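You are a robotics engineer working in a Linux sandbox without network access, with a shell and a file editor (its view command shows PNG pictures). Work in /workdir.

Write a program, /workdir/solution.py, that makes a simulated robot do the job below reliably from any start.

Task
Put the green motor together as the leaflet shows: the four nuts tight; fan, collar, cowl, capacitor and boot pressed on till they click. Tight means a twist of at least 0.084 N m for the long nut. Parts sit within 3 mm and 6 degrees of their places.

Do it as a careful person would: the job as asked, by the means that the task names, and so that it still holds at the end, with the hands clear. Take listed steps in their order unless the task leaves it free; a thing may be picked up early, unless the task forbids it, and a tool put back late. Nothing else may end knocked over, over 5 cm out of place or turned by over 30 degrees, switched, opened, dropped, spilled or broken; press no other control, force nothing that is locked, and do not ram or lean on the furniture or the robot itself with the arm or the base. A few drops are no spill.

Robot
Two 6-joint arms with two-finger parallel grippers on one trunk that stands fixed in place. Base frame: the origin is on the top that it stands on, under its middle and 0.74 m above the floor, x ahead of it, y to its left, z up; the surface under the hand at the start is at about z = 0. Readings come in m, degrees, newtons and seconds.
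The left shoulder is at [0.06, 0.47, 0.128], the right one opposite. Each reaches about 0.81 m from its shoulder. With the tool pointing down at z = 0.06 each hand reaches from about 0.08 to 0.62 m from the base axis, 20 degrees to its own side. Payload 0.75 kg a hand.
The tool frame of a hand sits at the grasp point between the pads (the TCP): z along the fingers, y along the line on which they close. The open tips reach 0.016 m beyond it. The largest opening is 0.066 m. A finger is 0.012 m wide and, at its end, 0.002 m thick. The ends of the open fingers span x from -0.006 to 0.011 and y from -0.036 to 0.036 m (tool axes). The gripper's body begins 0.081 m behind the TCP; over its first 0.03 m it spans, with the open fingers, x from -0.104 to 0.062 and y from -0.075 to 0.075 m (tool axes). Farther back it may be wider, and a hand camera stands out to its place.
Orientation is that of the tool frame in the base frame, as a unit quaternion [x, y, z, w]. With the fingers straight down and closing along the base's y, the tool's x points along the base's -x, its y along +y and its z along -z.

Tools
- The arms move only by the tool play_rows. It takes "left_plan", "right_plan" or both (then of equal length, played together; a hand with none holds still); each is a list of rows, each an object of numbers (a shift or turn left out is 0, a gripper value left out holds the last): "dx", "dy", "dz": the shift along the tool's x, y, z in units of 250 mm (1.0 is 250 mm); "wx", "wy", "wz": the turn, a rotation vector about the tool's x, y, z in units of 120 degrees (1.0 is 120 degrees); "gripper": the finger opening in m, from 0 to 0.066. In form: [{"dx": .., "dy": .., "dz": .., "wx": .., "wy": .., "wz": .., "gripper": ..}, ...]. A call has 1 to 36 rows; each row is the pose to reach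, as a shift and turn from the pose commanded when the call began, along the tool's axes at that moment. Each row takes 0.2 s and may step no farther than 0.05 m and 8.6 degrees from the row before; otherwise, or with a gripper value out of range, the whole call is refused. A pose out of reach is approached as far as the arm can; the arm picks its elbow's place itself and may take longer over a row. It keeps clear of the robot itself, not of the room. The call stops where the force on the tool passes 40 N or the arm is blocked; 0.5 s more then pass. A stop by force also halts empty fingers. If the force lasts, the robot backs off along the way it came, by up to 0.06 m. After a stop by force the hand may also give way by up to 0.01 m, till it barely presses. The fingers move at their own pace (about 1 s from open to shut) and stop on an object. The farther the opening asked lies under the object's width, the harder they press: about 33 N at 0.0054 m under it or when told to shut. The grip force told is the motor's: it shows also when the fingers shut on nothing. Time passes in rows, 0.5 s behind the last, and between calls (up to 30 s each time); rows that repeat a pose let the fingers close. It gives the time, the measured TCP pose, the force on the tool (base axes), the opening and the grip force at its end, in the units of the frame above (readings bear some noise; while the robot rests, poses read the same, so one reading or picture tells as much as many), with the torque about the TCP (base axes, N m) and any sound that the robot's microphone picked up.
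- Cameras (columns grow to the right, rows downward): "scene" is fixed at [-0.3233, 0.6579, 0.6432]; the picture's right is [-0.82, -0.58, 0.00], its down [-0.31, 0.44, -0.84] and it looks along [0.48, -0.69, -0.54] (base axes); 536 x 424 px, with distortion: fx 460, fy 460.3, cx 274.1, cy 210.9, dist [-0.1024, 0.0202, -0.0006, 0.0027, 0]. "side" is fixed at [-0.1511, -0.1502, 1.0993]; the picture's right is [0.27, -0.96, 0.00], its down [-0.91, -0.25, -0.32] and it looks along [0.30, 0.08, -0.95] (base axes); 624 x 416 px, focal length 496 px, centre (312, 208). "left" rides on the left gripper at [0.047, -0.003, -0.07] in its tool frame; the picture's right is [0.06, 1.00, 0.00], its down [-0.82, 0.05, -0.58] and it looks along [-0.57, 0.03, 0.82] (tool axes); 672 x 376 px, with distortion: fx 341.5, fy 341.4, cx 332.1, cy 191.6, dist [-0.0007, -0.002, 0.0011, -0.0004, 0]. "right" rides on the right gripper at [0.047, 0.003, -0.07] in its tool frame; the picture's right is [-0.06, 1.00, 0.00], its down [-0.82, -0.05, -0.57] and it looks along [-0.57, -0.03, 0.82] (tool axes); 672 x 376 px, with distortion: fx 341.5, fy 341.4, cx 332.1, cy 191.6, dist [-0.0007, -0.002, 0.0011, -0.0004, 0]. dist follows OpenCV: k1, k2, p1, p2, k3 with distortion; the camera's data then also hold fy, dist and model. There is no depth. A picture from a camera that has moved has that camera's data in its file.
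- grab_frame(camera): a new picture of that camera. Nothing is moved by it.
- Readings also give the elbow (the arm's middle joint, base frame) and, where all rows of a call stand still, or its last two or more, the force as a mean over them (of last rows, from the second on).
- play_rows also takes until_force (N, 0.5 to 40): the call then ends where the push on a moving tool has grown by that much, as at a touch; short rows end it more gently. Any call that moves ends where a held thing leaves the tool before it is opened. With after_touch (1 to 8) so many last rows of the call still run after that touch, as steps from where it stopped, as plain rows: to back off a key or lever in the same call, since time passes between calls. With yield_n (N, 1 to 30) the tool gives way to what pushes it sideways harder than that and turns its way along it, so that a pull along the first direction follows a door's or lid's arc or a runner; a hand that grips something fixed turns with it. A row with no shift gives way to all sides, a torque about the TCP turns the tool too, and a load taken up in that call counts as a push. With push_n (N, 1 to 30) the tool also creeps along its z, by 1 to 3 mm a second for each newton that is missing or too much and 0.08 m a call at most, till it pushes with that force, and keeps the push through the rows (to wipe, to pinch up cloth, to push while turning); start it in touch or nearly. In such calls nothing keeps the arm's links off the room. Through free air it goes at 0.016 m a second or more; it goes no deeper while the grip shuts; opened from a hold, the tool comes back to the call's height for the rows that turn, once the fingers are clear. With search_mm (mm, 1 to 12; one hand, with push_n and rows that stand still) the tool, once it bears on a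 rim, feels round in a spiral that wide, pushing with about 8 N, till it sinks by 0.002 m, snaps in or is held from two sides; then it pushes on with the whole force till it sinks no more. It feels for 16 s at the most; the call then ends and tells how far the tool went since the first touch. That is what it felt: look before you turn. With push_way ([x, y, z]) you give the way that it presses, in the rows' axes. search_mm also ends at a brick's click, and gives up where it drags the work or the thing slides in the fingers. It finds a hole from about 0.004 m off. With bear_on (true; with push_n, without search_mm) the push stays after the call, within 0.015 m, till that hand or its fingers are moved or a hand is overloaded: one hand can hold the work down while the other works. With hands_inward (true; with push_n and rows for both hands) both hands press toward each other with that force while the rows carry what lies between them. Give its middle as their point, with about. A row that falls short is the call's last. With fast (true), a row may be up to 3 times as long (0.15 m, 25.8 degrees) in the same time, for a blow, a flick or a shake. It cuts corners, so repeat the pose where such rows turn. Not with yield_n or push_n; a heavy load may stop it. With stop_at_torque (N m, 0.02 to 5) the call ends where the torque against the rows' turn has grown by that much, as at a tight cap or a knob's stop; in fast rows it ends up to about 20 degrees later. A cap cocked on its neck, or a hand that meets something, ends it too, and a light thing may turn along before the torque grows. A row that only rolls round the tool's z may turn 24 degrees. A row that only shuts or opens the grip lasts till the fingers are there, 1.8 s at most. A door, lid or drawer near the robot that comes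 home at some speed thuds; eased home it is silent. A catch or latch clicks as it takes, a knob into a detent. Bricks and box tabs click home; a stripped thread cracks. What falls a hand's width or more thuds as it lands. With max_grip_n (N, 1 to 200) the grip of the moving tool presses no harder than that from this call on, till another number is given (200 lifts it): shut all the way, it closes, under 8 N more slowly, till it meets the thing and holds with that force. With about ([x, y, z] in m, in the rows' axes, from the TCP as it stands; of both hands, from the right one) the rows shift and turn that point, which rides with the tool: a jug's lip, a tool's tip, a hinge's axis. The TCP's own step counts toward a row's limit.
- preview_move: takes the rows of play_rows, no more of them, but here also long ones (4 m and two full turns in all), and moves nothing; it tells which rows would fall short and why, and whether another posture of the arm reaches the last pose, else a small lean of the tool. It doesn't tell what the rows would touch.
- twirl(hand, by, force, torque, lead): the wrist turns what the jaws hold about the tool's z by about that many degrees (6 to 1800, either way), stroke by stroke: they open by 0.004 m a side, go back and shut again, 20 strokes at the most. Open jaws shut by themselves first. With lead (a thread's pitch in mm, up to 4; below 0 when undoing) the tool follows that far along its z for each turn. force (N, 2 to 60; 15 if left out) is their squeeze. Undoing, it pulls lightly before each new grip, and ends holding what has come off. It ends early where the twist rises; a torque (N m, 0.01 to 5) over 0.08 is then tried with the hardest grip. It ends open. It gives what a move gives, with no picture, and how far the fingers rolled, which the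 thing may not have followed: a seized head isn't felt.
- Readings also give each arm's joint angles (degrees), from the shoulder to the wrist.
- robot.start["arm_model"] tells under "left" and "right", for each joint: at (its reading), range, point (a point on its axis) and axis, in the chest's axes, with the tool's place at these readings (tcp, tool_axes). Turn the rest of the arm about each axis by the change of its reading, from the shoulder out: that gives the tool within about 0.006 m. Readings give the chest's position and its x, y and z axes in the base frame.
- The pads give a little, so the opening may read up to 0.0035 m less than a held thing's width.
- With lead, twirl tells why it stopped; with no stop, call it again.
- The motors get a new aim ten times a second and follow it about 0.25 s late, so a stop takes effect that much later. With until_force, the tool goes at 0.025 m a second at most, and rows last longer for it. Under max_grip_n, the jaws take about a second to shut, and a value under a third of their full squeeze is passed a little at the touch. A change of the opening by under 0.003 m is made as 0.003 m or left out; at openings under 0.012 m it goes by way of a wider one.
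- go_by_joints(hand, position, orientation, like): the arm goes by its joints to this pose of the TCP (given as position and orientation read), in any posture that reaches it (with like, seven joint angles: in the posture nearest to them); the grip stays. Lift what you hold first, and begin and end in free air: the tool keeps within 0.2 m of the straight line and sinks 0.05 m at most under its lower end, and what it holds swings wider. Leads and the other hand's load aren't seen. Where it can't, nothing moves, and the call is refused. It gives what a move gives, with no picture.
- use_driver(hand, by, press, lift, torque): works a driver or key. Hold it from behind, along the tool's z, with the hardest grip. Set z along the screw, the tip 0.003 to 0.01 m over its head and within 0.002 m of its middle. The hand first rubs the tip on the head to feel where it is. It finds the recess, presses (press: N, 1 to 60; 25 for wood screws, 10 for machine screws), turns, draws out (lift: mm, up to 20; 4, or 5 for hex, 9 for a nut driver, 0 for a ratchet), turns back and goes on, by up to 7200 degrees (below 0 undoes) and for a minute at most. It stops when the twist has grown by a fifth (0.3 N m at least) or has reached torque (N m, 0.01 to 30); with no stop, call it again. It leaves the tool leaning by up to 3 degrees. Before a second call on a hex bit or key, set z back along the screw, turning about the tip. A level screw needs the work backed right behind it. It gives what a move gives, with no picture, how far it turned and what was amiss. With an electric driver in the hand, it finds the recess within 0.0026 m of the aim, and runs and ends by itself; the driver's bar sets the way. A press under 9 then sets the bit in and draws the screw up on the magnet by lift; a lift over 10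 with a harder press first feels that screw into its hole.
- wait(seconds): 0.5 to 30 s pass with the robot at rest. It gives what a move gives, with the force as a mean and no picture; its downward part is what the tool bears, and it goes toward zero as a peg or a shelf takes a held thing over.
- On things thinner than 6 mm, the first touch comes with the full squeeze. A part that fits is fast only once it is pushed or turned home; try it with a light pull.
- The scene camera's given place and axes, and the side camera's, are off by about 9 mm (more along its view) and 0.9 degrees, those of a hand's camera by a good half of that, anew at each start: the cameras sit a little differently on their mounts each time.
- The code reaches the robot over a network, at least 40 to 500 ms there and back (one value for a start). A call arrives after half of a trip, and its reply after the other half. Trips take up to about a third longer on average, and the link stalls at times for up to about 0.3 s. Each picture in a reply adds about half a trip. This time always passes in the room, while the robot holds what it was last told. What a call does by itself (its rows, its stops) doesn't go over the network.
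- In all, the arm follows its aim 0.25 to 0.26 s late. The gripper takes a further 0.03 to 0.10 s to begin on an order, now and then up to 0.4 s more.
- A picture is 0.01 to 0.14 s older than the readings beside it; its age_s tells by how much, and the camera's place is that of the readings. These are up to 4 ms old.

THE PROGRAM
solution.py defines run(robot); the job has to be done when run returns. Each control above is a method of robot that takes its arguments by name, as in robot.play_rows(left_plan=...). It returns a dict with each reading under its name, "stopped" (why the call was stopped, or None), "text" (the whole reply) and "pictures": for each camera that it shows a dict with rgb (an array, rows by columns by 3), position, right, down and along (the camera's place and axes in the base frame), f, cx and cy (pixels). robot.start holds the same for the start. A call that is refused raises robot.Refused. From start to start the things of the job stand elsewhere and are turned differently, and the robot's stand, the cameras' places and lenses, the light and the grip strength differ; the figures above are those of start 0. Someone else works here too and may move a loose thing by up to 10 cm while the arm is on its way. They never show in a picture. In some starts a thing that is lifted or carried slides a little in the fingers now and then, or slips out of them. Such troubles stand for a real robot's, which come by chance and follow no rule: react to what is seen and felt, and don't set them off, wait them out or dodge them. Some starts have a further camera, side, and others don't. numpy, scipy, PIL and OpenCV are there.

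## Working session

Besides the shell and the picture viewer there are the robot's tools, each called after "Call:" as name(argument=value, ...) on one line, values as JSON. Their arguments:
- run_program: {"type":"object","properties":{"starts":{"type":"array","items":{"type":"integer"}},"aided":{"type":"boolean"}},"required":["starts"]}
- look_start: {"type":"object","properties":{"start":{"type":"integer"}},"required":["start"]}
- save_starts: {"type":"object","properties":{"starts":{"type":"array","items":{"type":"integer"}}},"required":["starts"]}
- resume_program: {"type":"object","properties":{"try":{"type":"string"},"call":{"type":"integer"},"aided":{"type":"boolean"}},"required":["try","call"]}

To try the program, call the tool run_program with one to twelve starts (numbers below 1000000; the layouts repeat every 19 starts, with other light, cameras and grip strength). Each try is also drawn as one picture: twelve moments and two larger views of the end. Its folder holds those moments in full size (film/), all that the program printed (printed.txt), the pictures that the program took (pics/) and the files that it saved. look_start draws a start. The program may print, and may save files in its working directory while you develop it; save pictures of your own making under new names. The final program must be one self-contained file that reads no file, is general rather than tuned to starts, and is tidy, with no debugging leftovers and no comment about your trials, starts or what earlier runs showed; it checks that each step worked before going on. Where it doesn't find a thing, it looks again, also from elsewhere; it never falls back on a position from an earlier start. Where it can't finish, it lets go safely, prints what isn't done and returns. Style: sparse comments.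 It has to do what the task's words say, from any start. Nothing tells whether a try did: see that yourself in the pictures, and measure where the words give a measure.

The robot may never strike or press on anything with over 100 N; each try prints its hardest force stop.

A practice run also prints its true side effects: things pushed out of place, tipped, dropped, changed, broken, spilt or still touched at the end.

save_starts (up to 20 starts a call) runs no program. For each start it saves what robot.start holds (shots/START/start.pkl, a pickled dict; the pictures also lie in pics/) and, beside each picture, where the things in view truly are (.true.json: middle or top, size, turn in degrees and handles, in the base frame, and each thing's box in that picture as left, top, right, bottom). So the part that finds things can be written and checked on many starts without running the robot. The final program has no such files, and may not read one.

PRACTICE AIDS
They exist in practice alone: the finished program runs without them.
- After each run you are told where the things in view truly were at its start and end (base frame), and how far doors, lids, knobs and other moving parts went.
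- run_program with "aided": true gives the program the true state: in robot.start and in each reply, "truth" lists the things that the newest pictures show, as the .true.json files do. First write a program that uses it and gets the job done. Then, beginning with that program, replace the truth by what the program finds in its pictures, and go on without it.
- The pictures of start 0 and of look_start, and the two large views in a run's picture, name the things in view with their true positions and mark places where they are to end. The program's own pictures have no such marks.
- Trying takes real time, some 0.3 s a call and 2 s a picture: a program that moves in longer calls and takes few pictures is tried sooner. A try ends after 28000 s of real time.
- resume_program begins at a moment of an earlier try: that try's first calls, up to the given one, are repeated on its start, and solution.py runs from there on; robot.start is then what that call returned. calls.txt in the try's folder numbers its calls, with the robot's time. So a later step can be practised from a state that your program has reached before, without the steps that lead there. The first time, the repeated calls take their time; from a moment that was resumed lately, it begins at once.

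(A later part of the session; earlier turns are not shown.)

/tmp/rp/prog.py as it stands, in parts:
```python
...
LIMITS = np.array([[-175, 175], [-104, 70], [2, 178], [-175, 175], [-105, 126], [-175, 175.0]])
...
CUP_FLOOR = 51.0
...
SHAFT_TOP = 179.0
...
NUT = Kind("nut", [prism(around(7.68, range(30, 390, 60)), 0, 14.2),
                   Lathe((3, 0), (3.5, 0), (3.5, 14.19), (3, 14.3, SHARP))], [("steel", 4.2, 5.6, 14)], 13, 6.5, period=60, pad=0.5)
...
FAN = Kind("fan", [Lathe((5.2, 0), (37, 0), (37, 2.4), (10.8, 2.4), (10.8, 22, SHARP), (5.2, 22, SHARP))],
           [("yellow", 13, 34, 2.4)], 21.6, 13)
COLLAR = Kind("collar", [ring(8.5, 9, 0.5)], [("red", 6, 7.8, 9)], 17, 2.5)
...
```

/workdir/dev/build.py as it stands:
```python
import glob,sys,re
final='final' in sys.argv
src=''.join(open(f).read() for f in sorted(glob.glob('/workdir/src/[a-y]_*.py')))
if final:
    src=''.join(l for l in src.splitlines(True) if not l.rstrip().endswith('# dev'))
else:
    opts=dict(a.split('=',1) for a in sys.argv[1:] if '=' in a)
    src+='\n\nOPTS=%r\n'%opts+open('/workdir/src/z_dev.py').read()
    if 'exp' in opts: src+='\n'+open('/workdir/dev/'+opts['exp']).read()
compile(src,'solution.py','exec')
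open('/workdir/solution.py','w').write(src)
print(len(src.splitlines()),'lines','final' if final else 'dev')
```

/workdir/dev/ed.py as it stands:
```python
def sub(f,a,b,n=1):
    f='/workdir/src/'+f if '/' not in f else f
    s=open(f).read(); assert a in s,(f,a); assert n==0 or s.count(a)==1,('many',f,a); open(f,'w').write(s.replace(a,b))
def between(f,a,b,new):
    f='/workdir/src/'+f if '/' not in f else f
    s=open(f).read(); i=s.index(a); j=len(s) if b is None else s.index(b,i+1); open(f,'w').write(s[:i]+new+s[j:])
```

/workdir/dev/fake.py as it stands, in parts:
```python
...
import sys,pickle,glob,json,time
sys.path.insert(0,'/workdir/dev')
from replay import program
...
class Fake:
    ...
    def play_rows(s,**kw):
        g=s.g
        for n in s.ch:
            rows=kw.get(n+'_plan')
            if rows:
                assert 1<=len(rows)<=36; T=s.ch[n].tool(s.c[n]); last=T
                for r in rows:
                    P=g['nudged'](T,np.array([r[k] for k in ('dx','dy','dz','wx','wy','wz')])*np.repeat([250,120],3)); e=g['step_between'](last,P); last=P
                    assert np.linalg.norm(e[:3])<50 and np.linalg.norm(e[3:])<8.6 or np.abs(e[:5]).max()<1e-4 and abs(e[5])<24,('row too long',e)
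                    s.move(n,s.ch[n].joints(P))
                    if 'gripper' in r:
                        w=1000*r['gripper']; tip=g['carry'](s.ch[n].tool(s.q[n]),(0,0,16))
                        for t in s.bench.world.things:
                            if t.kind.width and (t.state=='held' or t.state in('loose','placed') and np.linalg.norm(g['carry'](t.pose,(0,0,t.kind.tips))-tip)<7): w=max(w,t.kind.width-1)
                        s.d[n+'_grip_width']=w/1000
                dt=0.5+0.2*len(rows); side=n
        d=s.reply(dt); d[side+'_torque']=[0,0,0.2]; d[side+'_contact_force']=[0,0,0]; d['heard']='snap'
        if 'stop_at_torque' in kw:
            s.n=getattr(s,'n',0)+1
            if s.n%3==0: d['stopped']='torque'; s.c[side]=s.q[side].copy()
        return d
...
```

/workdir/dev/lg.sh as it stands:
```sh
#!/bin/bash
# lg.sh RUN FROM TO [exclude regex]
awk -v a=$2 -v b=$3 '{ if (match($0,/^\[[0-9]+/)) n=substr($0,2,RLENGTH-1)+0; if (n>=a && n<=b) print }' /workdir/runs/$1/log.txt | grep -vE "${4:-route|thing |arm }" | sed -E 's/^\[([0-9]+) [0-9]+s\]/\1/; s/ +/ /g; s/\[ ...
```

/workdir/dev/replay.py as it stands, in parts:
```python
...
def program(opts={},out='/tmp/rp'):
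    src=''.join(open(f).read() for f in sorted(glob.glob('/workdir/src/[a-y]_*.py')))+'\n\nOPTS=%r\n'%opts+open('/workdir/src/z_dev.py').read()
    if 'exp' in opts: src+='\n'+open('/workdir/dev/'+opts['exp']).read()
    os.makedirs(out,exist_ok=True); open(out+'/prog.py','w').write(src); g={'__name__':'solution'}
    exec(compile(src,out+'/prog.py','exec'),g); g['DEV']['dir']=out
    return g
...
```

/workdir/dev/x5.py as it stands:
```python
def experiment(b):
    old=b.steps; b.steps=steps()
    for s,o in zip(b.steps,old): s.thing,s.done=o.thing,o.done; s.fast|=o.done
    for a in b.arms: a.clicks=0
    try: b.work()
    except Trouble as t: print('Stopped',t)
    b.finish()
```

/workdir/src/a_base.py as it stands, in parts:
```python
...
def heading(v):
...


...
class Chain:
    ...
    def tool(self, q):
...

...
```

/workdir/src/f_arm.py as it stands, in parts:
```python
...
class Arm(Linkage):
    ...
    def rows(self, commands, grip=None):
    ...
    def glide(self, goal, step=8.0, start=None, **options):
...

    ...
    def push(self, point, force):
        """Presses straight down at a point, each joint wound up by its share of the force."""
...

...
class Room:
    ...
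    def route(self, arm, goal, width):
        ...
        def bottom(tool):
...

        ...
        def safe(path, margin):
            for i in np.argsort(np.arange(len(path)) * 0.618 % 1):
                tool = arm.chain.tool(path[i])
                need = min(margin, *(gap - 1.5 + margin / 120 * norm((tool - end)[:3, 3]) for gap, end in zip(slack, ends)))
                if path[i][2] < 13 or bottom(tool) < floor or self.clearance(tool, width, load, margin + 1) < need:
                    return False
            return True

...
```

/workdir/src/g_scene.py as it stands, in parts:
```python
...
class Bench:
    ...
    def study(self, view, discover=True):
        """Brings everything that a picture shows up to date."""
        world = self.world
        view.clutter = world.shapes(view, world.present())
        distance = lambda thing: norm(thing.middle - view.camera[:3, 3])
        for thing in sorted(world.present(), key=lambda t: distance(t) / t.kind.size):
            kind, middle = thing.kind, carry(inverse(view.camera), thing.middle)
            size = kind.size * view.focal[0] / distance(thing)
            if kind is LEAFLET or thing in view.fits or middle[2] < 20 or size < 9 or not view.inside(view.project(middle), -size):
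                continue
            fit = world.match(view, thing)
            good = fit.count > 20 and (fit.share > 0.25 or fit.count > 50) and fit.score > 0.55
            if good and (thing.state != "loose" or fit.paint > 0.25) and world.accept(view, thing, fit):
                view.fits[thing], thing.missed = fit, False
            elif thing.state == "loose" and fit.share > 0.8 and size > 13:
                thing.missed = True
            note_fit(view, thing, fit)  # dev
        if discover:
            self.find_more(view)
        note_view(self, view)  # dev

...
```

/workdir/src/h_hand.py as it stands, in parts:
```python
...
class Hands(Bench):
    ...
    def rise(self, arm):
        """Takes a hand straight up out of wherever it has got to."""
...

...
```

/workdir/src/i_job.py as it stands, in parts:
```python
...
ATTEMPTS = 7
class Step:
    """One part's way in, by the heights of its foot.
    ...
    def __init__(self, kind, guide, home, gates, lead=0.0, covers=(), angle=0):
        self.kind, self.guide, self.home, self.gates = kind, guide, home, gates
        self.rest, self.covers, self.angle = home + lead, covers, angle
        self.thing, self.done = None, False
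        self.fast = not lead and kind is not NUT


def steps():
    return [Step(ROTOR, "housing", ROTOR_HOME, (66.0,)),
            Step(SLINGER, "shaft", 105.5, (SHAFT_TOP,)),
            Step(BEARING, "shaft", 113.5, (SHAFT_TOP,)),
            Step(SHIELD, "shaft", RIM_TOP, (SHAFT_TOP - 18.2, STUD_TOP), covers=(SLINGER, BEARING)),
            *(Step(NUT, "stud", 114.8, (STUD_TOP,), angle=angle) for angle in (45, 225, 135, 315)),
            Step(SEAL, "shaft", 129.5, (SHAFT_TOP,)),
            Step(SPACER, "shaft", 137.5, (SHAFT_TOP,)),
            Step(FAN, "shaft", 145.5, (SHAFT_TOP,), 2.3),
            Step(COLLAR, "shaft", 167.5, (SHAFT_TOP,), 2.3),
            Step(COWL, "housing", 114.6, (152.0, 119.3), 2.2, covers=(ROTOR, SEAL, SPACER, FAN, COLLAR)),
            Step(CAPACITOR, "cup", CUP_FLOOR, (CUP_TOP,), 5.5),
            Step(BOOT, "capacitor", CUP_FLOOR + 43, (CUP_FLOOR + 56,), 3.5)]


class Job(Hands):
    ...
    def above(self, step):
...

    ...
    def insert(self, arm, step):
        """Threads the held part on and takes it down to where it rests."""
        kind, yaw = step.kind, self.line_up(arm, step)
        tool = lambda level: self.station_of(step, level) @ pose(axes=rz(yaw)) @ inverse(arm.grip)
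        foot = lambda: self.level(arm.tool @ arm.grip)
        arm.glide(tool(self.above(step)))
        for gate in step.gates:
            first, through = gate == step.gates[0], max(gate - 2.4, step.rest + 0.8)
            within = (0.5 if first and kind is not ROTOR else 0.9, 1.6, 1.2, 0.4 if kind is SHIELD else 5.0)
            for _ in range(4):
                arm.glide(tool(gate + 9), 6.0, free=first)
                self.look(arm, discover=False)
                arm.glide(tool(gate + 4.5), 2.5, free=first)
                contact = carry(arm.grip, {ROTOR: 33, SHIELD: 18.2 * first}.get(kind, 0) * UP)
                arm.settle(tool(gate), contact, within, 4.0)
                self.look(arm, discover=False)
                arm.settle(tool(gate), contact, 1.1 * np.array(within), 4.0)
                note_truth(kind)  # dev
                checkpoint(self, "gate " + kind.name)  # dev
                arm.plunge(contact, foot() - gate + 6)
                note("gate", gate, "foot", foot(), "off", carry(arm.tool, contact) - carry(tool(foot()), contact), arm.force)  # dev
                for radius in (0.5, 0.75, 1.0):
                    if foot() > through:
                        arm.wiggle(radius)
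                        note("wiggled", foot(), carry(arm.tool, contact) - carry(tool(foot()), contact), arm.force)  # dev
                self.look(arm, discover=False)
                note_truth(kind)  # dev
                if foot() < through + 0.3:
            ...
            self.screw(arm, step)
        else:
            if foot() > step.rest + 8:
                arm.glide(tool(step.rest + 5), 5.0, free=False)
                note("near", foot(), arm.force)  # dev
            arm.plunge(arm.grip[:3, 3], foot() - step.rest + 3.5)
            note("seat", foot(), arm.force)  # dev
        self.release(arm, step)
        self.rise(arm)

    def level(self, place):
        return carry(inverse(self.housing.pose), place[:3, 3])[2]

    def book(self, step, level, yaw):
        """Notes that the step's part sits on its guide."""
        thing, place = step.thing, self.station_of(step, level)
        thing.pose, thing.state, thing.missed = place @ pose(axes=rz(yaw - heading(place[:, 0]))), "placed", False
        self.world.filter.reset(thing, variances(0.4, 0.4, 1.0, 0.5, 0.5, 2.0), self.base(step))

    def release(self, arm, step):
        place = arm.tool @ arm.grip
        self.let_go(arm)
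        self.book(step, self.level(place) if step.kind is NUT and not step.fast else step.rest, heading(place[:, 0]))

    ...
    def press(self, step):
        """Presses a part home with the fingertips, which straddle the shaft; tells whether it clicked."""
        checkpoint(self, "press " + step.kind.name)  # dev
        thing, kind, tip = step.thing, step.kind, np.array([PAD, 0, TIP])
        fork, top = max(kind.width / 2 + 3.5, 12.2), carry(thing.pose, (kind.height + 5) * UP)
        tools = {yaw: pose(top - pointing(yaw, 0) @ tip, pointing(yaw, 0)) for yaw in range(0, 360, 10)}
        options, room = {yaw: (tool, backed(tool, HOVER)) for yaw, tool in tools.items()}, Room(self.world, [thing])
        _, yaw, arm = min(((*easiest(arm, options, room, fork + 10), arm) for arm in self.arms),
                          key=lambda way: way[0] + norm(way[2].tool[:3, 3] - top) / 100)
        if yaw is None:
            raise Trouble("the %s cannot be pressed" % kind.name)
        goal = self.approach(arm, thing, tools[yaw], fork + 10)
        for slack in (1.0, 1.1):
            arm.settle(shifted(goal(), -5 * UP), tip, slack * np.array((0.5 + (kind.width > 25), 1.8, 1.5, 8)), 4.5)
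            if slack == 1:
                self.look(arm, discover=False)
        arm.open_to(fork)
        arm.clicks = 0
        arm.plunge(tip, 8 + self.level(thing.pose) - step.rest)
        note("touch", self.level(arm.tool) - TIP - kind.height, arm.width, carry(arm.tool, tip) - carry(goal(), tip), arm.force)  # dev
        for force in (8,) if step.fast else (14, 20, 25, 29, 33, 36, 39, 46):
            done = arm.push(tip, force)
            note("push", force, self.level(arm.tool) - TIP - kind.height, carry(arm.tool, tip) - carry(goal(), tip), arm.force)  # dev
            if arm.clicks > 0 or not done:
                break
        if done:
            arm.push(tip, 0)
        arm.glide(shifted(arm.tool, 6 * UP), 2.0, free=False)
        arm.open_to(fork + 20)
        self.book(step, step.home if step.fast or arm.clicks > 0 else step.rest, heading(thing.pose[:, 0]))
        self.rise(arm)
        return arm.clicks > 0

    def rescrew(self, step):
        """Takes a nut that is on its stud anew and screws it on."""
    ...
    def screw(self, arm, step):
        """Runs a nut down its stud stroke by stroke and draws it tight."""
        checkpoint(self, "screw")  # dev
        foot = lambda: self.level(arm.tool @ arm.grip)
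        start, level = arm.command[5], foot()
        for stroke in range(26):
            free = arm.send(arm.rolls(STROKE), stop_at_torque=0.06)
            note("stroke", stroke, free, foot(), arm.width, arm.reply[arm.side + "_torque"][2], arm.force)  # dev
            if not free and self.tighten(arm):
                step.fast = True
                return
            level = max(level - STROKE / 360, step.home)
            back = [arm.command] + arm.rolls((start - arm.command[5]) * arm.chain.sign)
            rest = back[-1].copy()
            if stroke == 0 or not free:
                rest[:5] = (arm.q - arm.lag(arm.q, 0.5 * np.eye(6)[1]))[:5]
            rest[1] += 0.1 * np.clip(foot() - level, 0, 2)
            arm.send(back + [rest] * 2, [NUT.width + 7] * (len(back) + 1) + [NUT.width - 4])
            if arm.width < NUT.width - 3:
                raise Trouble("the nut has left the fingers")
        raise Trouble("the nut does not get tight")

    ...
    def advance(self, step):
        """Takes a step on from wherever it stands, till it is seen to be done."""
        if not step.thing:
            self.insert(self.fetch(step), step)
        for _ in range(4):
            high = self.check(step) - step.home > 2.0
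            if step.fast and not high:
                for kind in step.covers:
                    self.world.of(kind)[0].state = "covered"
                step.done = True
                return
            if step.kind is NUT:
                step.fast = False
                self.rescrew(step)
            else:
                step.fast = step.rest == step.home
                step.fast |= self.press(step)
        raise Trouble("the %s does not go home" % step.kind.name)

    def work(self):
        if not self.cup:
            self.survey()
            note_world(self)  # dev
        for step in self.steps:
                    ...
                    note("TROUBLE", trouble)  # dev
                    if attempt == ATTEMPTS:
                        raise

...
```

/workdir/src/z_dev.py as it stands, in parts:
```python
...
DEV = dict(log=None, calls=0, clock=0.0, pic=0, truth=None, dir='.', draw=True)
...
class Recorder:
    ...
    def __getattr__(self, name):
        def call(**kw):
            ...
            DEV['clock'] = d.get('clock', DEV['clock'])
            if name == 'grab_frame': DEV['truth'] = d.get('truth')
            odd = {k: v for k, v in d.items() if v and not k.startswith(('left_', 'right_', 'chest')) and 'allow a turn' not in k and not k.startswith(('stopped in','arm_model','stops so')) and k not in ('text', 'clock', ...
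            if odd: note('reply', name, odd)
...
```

```bash
cd /workdir; cat > /tmp/e1.py <<'EOF'
import sys; sys.path.insert(0,'/workdir/dev')
from ed import sub, between
sub('i_job.py','''        self.thing, self.done = None, False
        self.fast = not lead and kind is not NUT
''','''        self.thing, self.tight, self.done = None, False, False
''')
sub('i_job.py','''        arm.glide(tool(self.above(step)))
''','''        arm.glide(tool(self.above(step)))
        self.left.clicks = self.right.clicks = 0
''')
sub('i_job.py','''    def book(self''','''    def fast(self, step):
        """Whether a part has been drawn tight or has clicked, if it is one that has to."""
        return step.tight if step.kind is NUT else step.rest == step.home or self.left.clicks + self.right.clicks > 0

    def book(self''')
sub('i_job.py','self.book(step, self.level(place) if step.kind is NUT and not step.fast else step.rest, heading(place[:, 0]))',
 'level = step.home if self.fast(step) else self.level(place) if step.kind is NUT else step.rest\n        self.book(step, level, heading(place[:, 0]))')
sub('i_job.py','''which straddle the shaft; tells whether it clicked."""''','''which straddle the shaft."""''')
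sub('i_job.py','''        arm.clicks = 0
        arm.plunge''','''        arm.plunge''')
sub('i_job.py','for force in (8,) if step.fast else (14,','for force in (14,')
sub('i_job.py','if arm.clicks > 0 or not done:','if self.fast(step) or not done:')
sub('i_job.py','step.home if step.fast or arm.clicks > 0 else step.rest','step.home if self.fast(step) else step.rest')
sub('i_job.py','''        self.rise(arm)
        return arm.clicks > 0
''','''        self.rise(arm)
''')
sub('i_job.py','step.fast = True','step.tight = True')
sub('i_job.py','if step.fast and not high:','if self.fast(step) and not high:')
sub('i_job.py','''                step.fast = False
                self.rescrew(step)
            else:
                step.fast = step.rest == step.home
                step.fast |= self.press(step)
''','''                step.tight = False
                self.rescrew(step)
            else:
                self.press(step)
''')
sub('/workdir/dev/x5.py','; s.fast|=o.done','')
sub('/workdir/dev/fake.py',"d['heard']='snap'","d['heard']='snap' if len(rows)==6 and np.allclose([rows[-1][k] for k in ('dx','dy','dz')],[rows[-2][k] for k in ('dx','dy','dz')]) else None")
EOF
python /tmp/e1.py; export OMP_NUM_THREADS=1 OPENBLAS_NUM_THREADS=1; timeout 300 python dev/fake.py 0; python dev/build.py exp=x5.py state=015_start0/state_dustseal_151.pkl skip=nut
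```

```text
^^^^^^^^^^^^^^^^^^^^^^^^^^^^^^
  File "/tmp/fake0/prog.py", line 2210, in call
    try: d = getattr(self.r, name)(**kw)
             ~~~~~~~~~~~~~~~~~~~~~^^^^^^
  File "/workdir/dev/fake.py", line 45, in play_rows
    d=s.reply(dt); d[side+'_torque']=[0,0,0.2]; d[side+'_contact_force']=[0,0,0]; d['heard']='snap' if len(rows)==6 and np.allclose([rows[-1][k] for k in ('dx','dy','dz')],[rows[-2][k] for k in ('dx','dy','dz')]) else None
                                                                                                       ~~~^^^^^^
TypeError: object of type 'NoneType' has no len()

0 calls 2 sim 3 cpu 0 
2244 lines dev
```

Call:
resume_program(try="015_start0", call=151, aided=true)

```text
start 0: the program ran to its end; ended at 666 s after 385 calls; force stops 0; side effects: none; picture: runs/017_start0/film.png
truly, at the start (base frame, m): cleaned rotor middle [0.18, 0.155, 0.091], turned -90.0 degrees; white grease slinger middle [0.033, 0.115, 0.004], turned -114.0 degrees; sealed motor bearing middle [0.105, 0.096, 0.004], turned -101.0 degrees; green end shield middle [0.226, 0.321, 0.012], turned -85.0 degrees; black dust seal middle [-0.016, -0.101, 0.004], turned -105.0 degrees; brass spacer middle [-0.076, -0.132, 0.004], turned -65.0 degrees; long nut middle [0.143, 0.234, 0.007], turned -99.0 degrees; long nut middle [0.044, 0.288, 0.007], turned -93.0 degrees; long nut middle [-0.03, 0.096, 0.007], turned -67.0 degrees; long nut middle [0.091, 0.324, 0.007], turned -66.0 degrees; yellow cooling fan middle [0.087, -0.143, 0.011], turned -81.0 degrees; red fan collar middle [0.011, -0.345, 0.005], turned -126.0 degrees; black fan cowl middle [0.232, -0.315, 0.034], turned -112.0 degrees; white motor capacitor middle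 [0.208, -0.155, 0.028], turned -60.0 degrees; blue capacitor boot middle [0.083, -0.271, 0.008], turned -61.0 degrees; winding wire coil middle [0.5, -0.4, 0.009], turned -70.0 degrees
truly, at the end (base frame, m): cleaned rotor middle [0.14, -0.02, 0.097], turned -100.0 degrees; sealed motor bearing middle [0.14, -0.02, 0.118], turned -140.0 degrees; green end shield middle [0.14, -0.02, 0.118], turned -90.0 degrees; black dust seal middle [0.14, -0.02, 0.134], turned -133.0 degrees; long nut middle [0.143, 0.234, 0.007], turned -99.0 degrees; long nut middle [0.044, 0.288, 0.007], turned -93.0 degrees; long nut middle [-0.03, 0.096, 0.007], turned -67.0 degrees; long nut middle [0.091, 0.324, 0.007], turned -66.0 degrees; yellow cooling fan middle [0.14, -0.02, 0.158], turned -83.0 degrees; red fan collar middle [0.14, -0.02, 0.173], turned -157.0 degrees; black fan cowl middle [0.14, -0.02, 0.149], turned -40.0 degrees; white motor capacitor middle [0.14, -0.094, 0.082], turned -32.0 degrees; blue capacitor boot middle [0.14, -0.094, 0.107], turned -52.0 degrees; winding wire coil middle [0.5, -0.4, 0.009], turned -70.0 degrees; stripped grey stator middle [0.51, 0.44, 0.024], turned -70.0 degrees; scrap tray middle [0.17, 0.65, 0.013], turned -90.0 degrees
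The motor is put together.
```

```bash
cd /workdir; sed -i "s/d\['heard'\]='snap' if len(rows)==6 and/rows=kw[side+'_plan']; d['heard']='snap' if len(rows)==6 and/" dev/fake.py; dev/lg.sh 017_start0 151 400 'route|thing |arm |preview|settle|view |=====|feel' 150
```

```text
151 plan dust seal right 6.03 [-18.32 -103.36 -0.04] tilt 29.91 [103.08 3.65 136.53 -10.52 10.12 13.53]
154 found dust seal [-15.93 -103.54] 0.82 0.94
160 closed dust seal 19.4 1.8 [5.36 -1. 19.48]
162 deliver 3.64 250 [79.65 -0.92 98.48 -0.25 52.74 0.4]
174 truth black dust seal [140, -22, 189] z [0.185, 0.193] yaw -127.0 tilt 0 
175 gate 179.0 foot 175.81 off [0.52 1.55 -0.65] [-1.2 -1.5 1.8]
176 truth black dust seal [140, -20, 181] z [0.177, 0.185] yaw -127.0 tilt 1 
177 near 136.18 [0.9 0.2 1.5]
178 seat 129.53 [-0.4 -2.3 3.1]
182 along dust seal 0.7 129.68 0.69 129.89
182 checked dust seal 0.69 0.99 [0. -0. 0.39 0. -0. -110.08]
182 truth black dust seal [140, -20, 134] z [0.13, 0.138] yaw -131.0 tilt 0 
182 plan spacer right 3.83 [-76.13 -132.93 0.03] tilt 10.03 [111.18 8.96 122.65 2.42 38.5 -10.47]
189 closed spacer 14.8 32.8 [2.91 0.07 18.59]
191 deliver 3.45 230 [79.47 12.58 76.79 0.04 81.09 -0.39]
192 TROUBLE the spacer has slipped out of the fingers
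196 seek ['spacer'] right [13.11 -204.2 215.] 2765.33
198 found spacer [-25.21 -165.33] 0.77 0.95
198 plan spacer right 3.56 [-25.22 -165.31 0.] tilt 10.0 [105.1 1.73 132.76 1.45 35.55 -5.96]
202 TROUBLE the spacer was not where it had been
205 plan spacer right 3.56 [-25.11 -165.69 -0.03] tilt 10.02 [105.09 1.66 132.86 1.47 35.51 -6.02]
212 closed spacer 14.8 32.9 [3. -0.33 18.88]
214 deliver 3.3 240 [79.45 13.1 76.06 -0.08 81.83 -0.5]
223 truth brass spacer [140, -20, 188] z [0.184, 0.192] yaw -113.0 tilt 1 
224 gate 179.0 foot 173.41 off [-0.1 0.53 -0.61] [-0.4 -1.6 0.1]
225 truth brass spacer [140, -19, 178] z [0.174, 0.182] yaw -113.0 tilt 2 
226 near 143.94 [0.1 4.4 0.3]
227 seat 137.73 [-0.9 -4.9 5.8]
231 checked spacer 0.88 0.73 [-0.31 0.06 -1.12 0.24 -0.1 -120.04]
231 truth brass spacer [140, -20, 142] z [0.138, 0.146] yaw -114.0 tilt 0 
231 plan fan right 2.85 [88.98 -144.32 0.05] tilt 20.0 [85.89 -2.57 137.95 -3.77 24.72 8.46]
238 closed fan 20.5 32.9 [6.72 -0.8 28.35]
240 deliver 1.5 270 [79.15 4.56 87.47 0.52 67.13 -0.85]
250 truth yellow cooling fan [141, -20, 195] z [0.183, 0.207] yaw -82.0 tilt 1 
251 gate 179.0 foot 176.81 off [-0.06 1.12 -0.53] [-0.3 -3.7 5.4]
252 wiggled 172.42 [-0.1 1.85 -0.53] [-1.1 -1.4 1.3]
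253 truth yellow cooling fan [140, -18, 183] z [0.171, 0.195] yaw -82.0 tilt 1 
254 near 153.41 [1.2 3.4 1.2]
255 seat 148.05 [-0.1 -3.6 4.1]
259 along fan 0.66 147.85 0.64 147.62
259 checked fan 0.64 0.99 [0. -0.01 2.12 0. -0. -90.06]
259 truth yellow cooling fan [141, -20, 159] z [0.148, 0.17] yaw -83.0 tilt 0 
267 touch 147.62 14.4 [-0.51 0.22 -5.01] [-0.2 -1.4 3.9]
268 reply play_rows {'heard': 'snap'}
268 push 14 146.32 [-0.89 0.03 -6.3] [-0.3 -0.3 17.3]
274 checked fan 0.83 0.88 [-0.33 0.18 0.02 -0.02 -0.16 -90.05]
274 truth yellow cooling fan [140, -20, 158] z [0.147, 0.169] yaw -83.0 tilt 0 
299 plan collar right 7.01 [12.07 -348.61 0.] tilt 20.0 [110.94 -8.87 148.31 0.39 60.56 0.72]
306 closed collar 15.8 33.2 [1.8 -0.6 19.77]
308 deliver 4.34 310 [88.14 27.63 55.86 -18.88 105.82 -65.68]
309 stopped right None ['row 11 (row 11: joint 5 at its end (1 is at the shoulder); short by 0.004 m and 0.0 degrees)']
310 TROUBLE the right hand was stopped on its way
311 stopped right None ['row 1 (row 1: joint 5 at its end (1 is at the shoulder); short by 0.006 m and 0.0 degrees)']
333 plan collar right 4.61 [-0.44 -300.36 0.] tilt 0.02 [109.61 -16.1 151.78 0. 44.3 -0.62]
340 closed collar 15.8 33.4 [3.44 -0.27 17.9]
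342 deliver 3.54 240 [79.37 21.19 63.71 -0.02 95.69 -0.8]
349 truth red fan collar [141, -21, 189] z [0.185, 0.194] yaw -156.0 tilt 1 
350 gate 179.0 foot 173.17 off [0.34 0.57 -0.45] [0. -1. -0.3]
351 truth red fan collar [141, -20, 179] z [0.174, 0.184] yaw -156.0 tilt 2 
352 seat 168.8 [-0.6 -2.4 1.7]
356 checked collar 0.82 0.99 [0.09 0.04 1.35 -0.83 -0.11 -119.99]
356 truth red fan collar [140, -20, 175] z [0.17, 0.179] yaw -157.0 tilt 0 
366 touch 169.0 12.6 [0.21 1.41 -4.73] [-0.4 -2. 3.7]
367 reply play_rows {'heard': 'snap'}
367 push 14 168.06 [0.5 1.49 -5.66] [0. -0.3 15.3]
373 checked collar 0.71 1.0 [0.16 0.11 -0.66 -0.95 -0.02 -119.98]
373 truth red fan collar [140, -20, 173] z [0.169, 0.178] yaw -157.0 tilt 0 
374 plan cowl right 0.43 [235.02 -316.56 -0.15] tilt 0.03 [41.31 -14.37 136.81 -0.03 57.57 -1.08]
381 closed cowl 42.8 32.5 [4.09 0.03 72.67]
383 deliver 0.01 310 [79.47 22.6 52.24 -0.12 104.95 -0.54]
384 TROUBLE the cowl has slipped out of the fingers
388 seek ['cowl'] right [214.87 -248.93 215.] 1790.77
390 found cowl [277.99 -217.79] 0.67 1.0
390 plan cowl right 0.45 [278.03 -217.81 -0.] tilt 9.96 [49.04 -2.56 124.88 0.29 47.72 -1.43]
397 closed cowl 42.8 33.2 [12.91 -0.1 72.41]
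399 deliver 0.0 300 [79.43 13.74 65.92 -0.03 90.95 -0.25]
```

View /workdir/runs/017_start0/film.png

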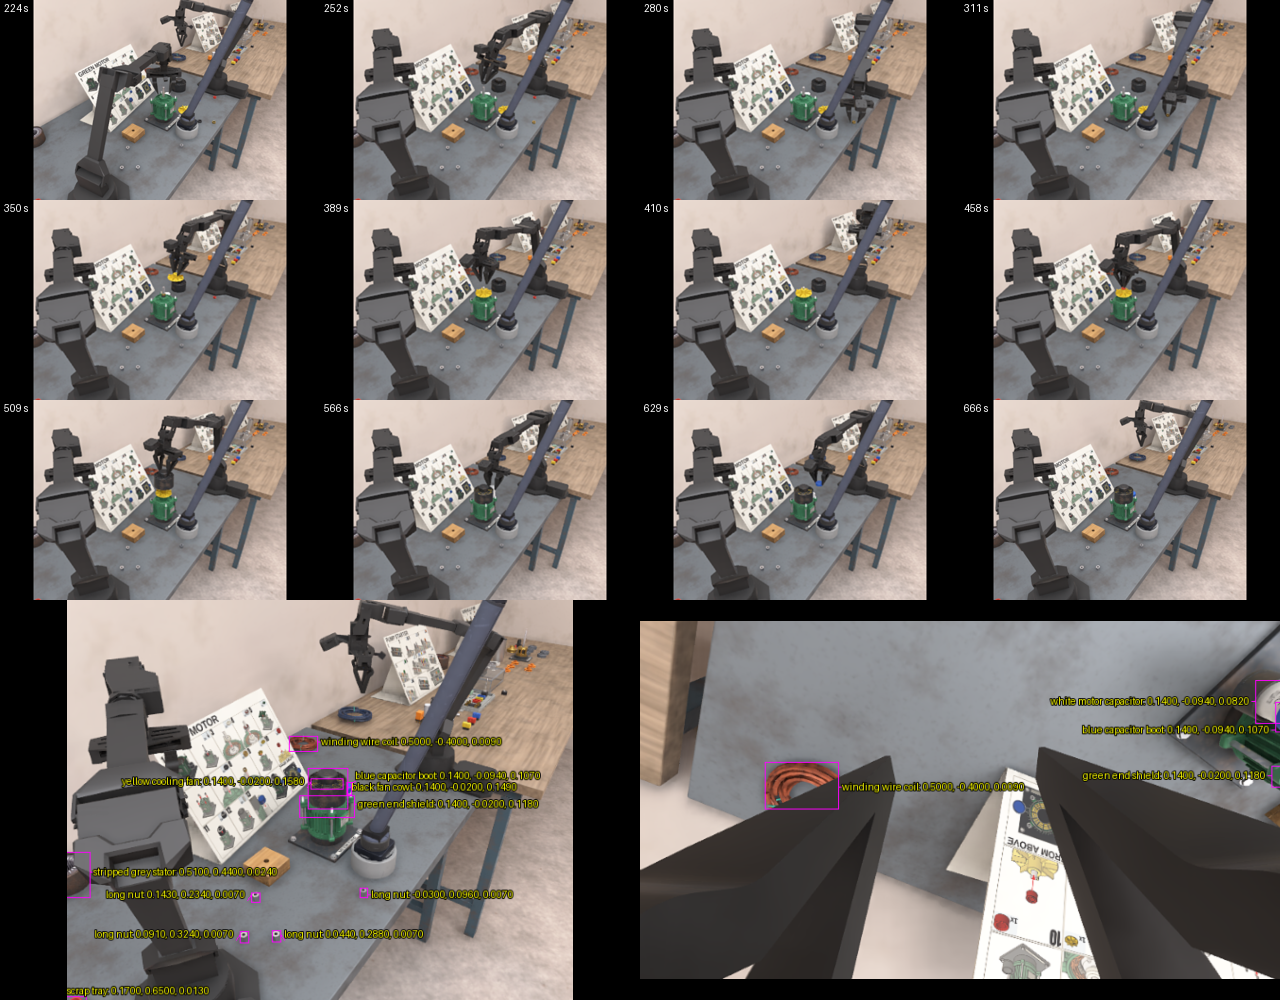

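```bash
cd /workdir; dev/lg.sh 017_start0 400 600 'route|thing |arm |preview|settle|view |=====|feel' 150; dev/lg.sh 017_start0 191 205 'route|thing |arm |preview|settle|=====' 170; dev/lg.sh 017_start0 307 333 'thing |arm |preview|settle|=====' 170; tail -1 runs/017_start0/log.txt
```

```text
406 truth black fan cowl [140, -20, 190] z [0.155, 0.226] yaw -41.0 tilt 1 
407 gate 152.0 foot 145.6 off [-0.07 1.2 -0.] [0.2 -2.5 -1.5]
408 truth black fan cowl [140, -18, 180] z [0.143, 0.216] yaw -41.0 tilt 2 
413 truth black fan cowl [140, -19, 157] z [0.123, 0.191] yaw -40.0 tilt 0 
414 gate 119.3 foot 116.91 off [-0.08 2.42 -0.] [0.1 -2.8 4.1]
415 truth black fan cowl [140, -18, 151] z [0.115, 0.188] yaw -41.0 tilt 2 
416 seat 116.68 [-0.3 -5.3 3.2]
420 along cowl 0.62 115.73 0.61 115.86
420 checked cowl 0.61 0.42 [0. 0. 1.26 -0. 0. -59.9]
420 truth black fan cowl [140, -20, 150] z [0.116, 0.184] yaw -40.0 tilt 0 
428 touch 115.4 25.6 [0.51 1.78 -5.12] [1.1 -0.3 1.]
429 push 14 115.07 [0.41 1.75 -5.45] [-0.5 2.2 17.5]
430 push 20 114.98 [0.37 1.67 -5.55] [0. 0.2 23.2]
431 push 25 114.98 [0.37 1.67 -5.55] [-0.3 1.3 26.5]
432 reply play_rows {'heard': 'snap'}
432 push 29 113.91 [0.47 2.21 -6.62] [0.9 3.3 28.5]
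438 checked cowl 0.74 0.54 [0.17 0.22 -0.09 0.27 0.03 -59.9]
438 truth black fan cowl [140, -20, 149] z [0.115, 0.183] yaw -40.0 tilt 0 
438 plan capacitor right 0.83 [211.43 -156.77 -0.04] tilt 10.0 [64.3 1.57 123.26 -0.22 45.17 0.85]
445 closed capacitor 28.4 33.3 [9.62 0.57 57.29]
447 deliver 0.35 290 [75.99 0.77 105.01 2.98 65. -16.17]
459 truth white motor capacitor [140, -93, 106] z [0.077, 0.134] yaw -32.0 tilt 0 
460 gate 73.3 foot 68.61 off [-0.36 0.12 -1.37] [-1.4 -2.4 3.6]
461 truth white motor capacitor [140, -93, 96] z [0.068, 0.125] yaw -32.0 tilt 2 
462 near 68.2 [0.5 0.3 2.5]
463 seat 61.54 [-0.6 -3.6 8.6]
467 checked capacitor 0.94 1.0 [-0.19 0.21 5.59 -0.24 0.91 -69.68]
467 truth white motor capacitor [140, -94, 89] z [0.06, 0.117] yaw -32.0 tilt 1 
475 touch 60.44 18.4 [0.38 -0.68 -5.14] [0.2 -3.7 8.2]
476 push 14 59.72 [0.09 -1.08 -5.87] [0.5 0.2 15.3]
477 push 20 58.54 [0.56 -0.94 -7.06] [0.6 1. 21.4]
478 reply play_rows {'heard': 'snap'}
478 push 25 53.96 [0.15 -2.08 -11.66] [-0.1 0.2 20.5]
484 checked capacitor 0.94 1.0 [0.32 -0.09 -0.66 0.08 -0.05 -69.69]
484 truth white motor capacitor [140, -94, 82] z [0.054, 0.11] yaw -32.0 tilt 0 
495 plan boot right 3.6 [85.44 -272.4 -0.15] tilt 0.05 [82.63 -12.79 148.1 -0.01 44.64 2.43]
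502 closed boot 35.3 5.0 [3.1 -0.76 20.52]
504 deliver 2.5 280 [77.59 7.09 96.88 -0.26 76.4 -12.38]
512 truth blue capacitor boot [140, -94, 122] z [0.115, 0.13] yaw -52.0 tilt 0 
513 gate 110.0 foot 106.28 off [-0.03 0.69 0.17] [-0.1 -2.3 1.6]
514 truth blue capacitor boot [140, -93, 114] z [0.106, 0.122] yaw -52.0 tilt 1 
515 seat 99.77 [-1.4 -3.4 3.9]
519 checked boot 0.85 1.0 [0.09 0.02 3.13 0.23 0.05 -80.13]
519 truth blue capacitor boot [140, -94, 108] z [0.1, 0.116] yaw -52.0 tilt 0 
527 touch 100.26 21.2 [-0.23 0.43 -4.51] [-0.9 -3.1 6.7]
528 push 14 99.95 [-0.04 0.55 -4.82] [0. 0.1 15.6]
529 reply play_rows {'heard': 'snap'}
529 push 20 99.05 [-0.05 0.11 -5.72] [-0.1 -0.2 19.9]
535 checked boot 0.9 1.0 [0.19 0.01 0.8 0.31 -0. -80.12]
535 truth blue capacitor boot [140, -94, 107] z [0.099, 0.114] yaw -52.0 tilt 0 
536 END cpu 60 real 1593
191 feel spacer 0.5 0.92 0.53 [-0.36 -0.12 0.5 0.32 0.16 0.07]
191 view 191 right 
191 deliver 3.45 230 [79.47 12.58 76.79 0.04 81.09 -0.39]
192 TROUBLE the spacer has slipped out of the fingers
196 view 196 right ousing 0.69/0.4/1.0 | shield 0.69/0.7/1.0 | cup 0.79/0.7/0.0 | t seal 0.56/0.7/1.0
196 seek ['spacer'] right [13.11 -204.2 215.] 2765.33
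198 found spacer [-25.21 -165.33] 0.77 0.95
198 view 198 right ousing 0.81/0.2/0.0 | shield 0.66/0.2/1.0 | fan 0.90/0.9/1.0 s12 | acitor 0.95/1.0/1.0 | spacer 0.01/1.0/0.0
198 plan spacer right 3.56 [-25.22 -165.31 0.] tilt 10.0 [105.1 1.73 132.76 1.45 35.55 -5.96]
200 view 200 right fan 0.80/0.4/0.9 | spacer 0.92/1.0/0.3 s9
202 view 202 right spacer 0.92/1.0/0.2 X0
202 TROUBLE the spacer was not where it had been
205 view 205 right fan 0.82/0.3/1.0 | spacer 0.89/1.0/0.5
205 plan spacer right 3.56 [-25.11 -165.69 -0.03] tilt 10.02 [105.09 1.66 132.86 1.47 35.51 -6.02]
308 feel collar 0.5 0.78 0.99 [-0.54 0.02 0.05 0.49 0.15 -0.06]
308 view 308 right boot 0.93/0.4/1.0
308 deliver 4.34 310 [88.14 27.63 55.86 -18.88 105.82 -65.68]
308 route 323.63 0 0 10 [(23.521932810504367), (12.716819763183594)]
309 stopped right None ['row 11 (row 11: joint 5 at its end (1 is at the shoulder); short by 0.004 m and 0.0 degrees)']
310 TROUBLE the right hand was stopped on its way
311 stopped right None ['row 1 (row 1: joint 5 at its end (1 is at the shoulder); short by 0.006 m and 0.0 degrees)']
313 feel collar 0.5 0.74 0.94 [0.01 -0.07 0.28 0.1 -0.05 -0.06]
313 view 313 right cowl 0.78/1.0/1.0 | acitor 0.86/0.6/1.0 | boot 0.81/0.5/1.0
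314 route 47.27 0 0 18 [30.0, 30.0]
316 feel collar 0.5 0.8 0.97 [-0.02 0.05 -0.05 -0.04 0.02 0.02]
316 view 316 right boot 0.93/1.0/1.0
321 view 321 right boot 0.93/1.0/1.0 | collar 0.76/1.0/1.0
333 plan collar right 4.61 [-0.44 -300.36 0.] tilt 0.02 [109.61 -16.1 151.78 0. 44.3 -0.62]
333 route 50.4 0 0 18 [(23.899181365966797), 30.0]
[536 666s] END cpu 60 real 1593
```

```bash
cd /workdir; cat > /tmp/e1.py <<'EOF'
import sys; sys.path.insert(0,'/workdir/dev')
from ed import sub, between
sub('i_job.py','Step(FAN, "shaft", 145.5, (SHAFT_TOP,), 2.3)','Step(FAN, "shaft", 146.3, (SHAFT_TOP,), 1.5)')
sub('i_job.py','Step(COLLAR, "shaft", 167.5, (SHAFT_TOP,), 2.3)','Step(COLLAR, "shaft", 168.3, (SHAFT_TOP,), 1.5)')
sub('i_job.py','CUP_FLOOR + 43, (CUP_FLOOR + 56,), 3.5)','CUP_FLOOR + 44.8, (CUP_FLOOR + 56,), 1.5)')
sub('i_job.py','''            done = arm.push(tip, force)
''','''            clicked = self.fast(step)
            done = arm.push(tip, force)
''')
sub('i_job.py','if self.fast(step) or not done:','if clicked or self.fast(step) and force > 30 or not done:')
sub('f_arm.py','''                if path[i][2] < 13 or bottom(tool) < floor or''','''                if path[i][2] < 13 or path[i][4] > LIMITS[4, 1] - 4:
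                    return False
                if bottom(tool) < floor or''')
sub('g_scene.py','(thing.state != "loose" or fit.paint > 0.25)','(thing.state != "loose" or fit.paint > 0.25 or fit.score > 0.85)')
sub('i_job.py','''                    if attempt == ATTEMPTS:
''','''                    if "not found" in str(trouble) and DEV.get("lost") is step: raise  # dev
                    if "not found" in str(trouble): DEV["lost"] = step  # dev
                    if attempt == ATTEMPTS:
''')
sub('z_dev.py',"if name == 'grab_frame': DEV['truth'] = d.get('truth')","if name == 'grab_frame': DEV['truth'] = d.get('truth')\n            if name == 'preview_move': return d")
EOF
python /tmp/e1.py; export OMP_NUM_THREADS=1 OPENBLAS_NUM_THREADS=1; (timeout 300 python dev/fake.py 0 3 &  timeout 300 python dev/fake.py 8 12; wait); python - <<'EOF'
import pickle
s=pickle.load(open('/workdir/shots/0/start.pkl','rb'))
m=s['arm_model']; print([j['range'] for j in m['right']['joints']] if 'joints' in m['right'] else m['right'])
EOF
df -h /workdir | tail -1; du -sh runs
```

```text
The motor is put together.
8 calls 408 sim 558 cpu 19 roto:L10/0.4 slin:L30/5.5 bear:L10/4.7 end:L0/2.7 nut:L0/4.5 nut:L0/4.8 nut:L0/5.3 RELAY nut:L0/5.2 dust:R0/3.8 spac:R10/4.8 fan:R10/1.8 coll:R0/4.5 cowl:R0/0.5 capa:R10/1.3 boot:R10/5.3
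The motor is put together.
0 calls 432 sim 593 cpu 22 roto:L10/0.4 slin:L20/4.0 bear:L20/5.8 end:L0/2.8 nut:L0/4.6 nut:L0/5.6 RELAY nut:L0/4.2 RELAY nut:R0/4.3 dust:R30/6.2 spac:R10/3.6 fan:R20/2.8 coll:R20/7.0 cowl:R0/0.5 capa:R10/1.0 boot:R0/3.6
The motor is put together.
12 calls 404 sim 574 cpu 20 roto:L10/0.4 slin:L30/5.6 bear:L30/5.9 end:L0/3.0 nut:L0/4.4 nut:L0/4.8 nut:L0/4.5 RELAY nut:L0/5.2 dust:R10/6.6 spac:R30/5.8 fan:R20/2.8 coll:R20/6.8 cowl:R0/0.4 capa:R30/3.5 boot:R0/3.2
The motor is put together.
3 calls 402 sim 577 cpu 20 roto:L10/0.9 slin:L30/4.7 bear:L30/7.1 end:L10/2.4 nut:L0/4.4 nut:L0/5.4 nut:L0/5.3 RELAY nut:R0/4.7 dust:R0/3.8 spac:R10/4.9 fan:R20/3.0 coll:R0/4.4 cowl:R10/0.6 capa:R20/2.1 boot:R10/5.2
{'at': [-0.07, -19.06, 0.0, 91.0, 0.1, 109.03, 0.07], 'range': [[-175.0, 175.0], [-104.0, 70.0], [0.0, 0.0], [2.0, 178.0], [-175.0, 175.0], [-105.0, 126.0], [-175.0, 175.0]], 'point': [[0.06, -0.47, -0.048], [0.06, -0.47, 0.0], [0.06, -0.47, 0.0], [0.0183, -0.47, 0.303], [0.2085, -0.4702, 0.365], [0.3036, -0.4703, 0.396], [0.3018, -0.4701, 0.2913]], 'axis': [[0.0, 0.0, 1.0], [0.0012, 1.0, 0.0], [0.0, 0.0, 0.0], [0.0012, 1.0, 0.0], [0.9507, -0.0011, 0.31], [0.0006, 1.0, 0.0016], [-0.017, 0.0017, -0.9999]], 'slides': [False, False, False, False, False, False, False], 'tcp': [0.3002, -0.47, 0.1963], 'tool_axes': [[-0.9999, 0.0026, 0.0162], [0.0027, 1.0, 0.0016], [-0.0162, 0.0017, -0.9999]]}
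/dev/vda        252G  3.8G   78G   5% /
1.9G	runs
```

```bash
cd /workdir; python dev/build.py
```

```text
2242 lines dev
```

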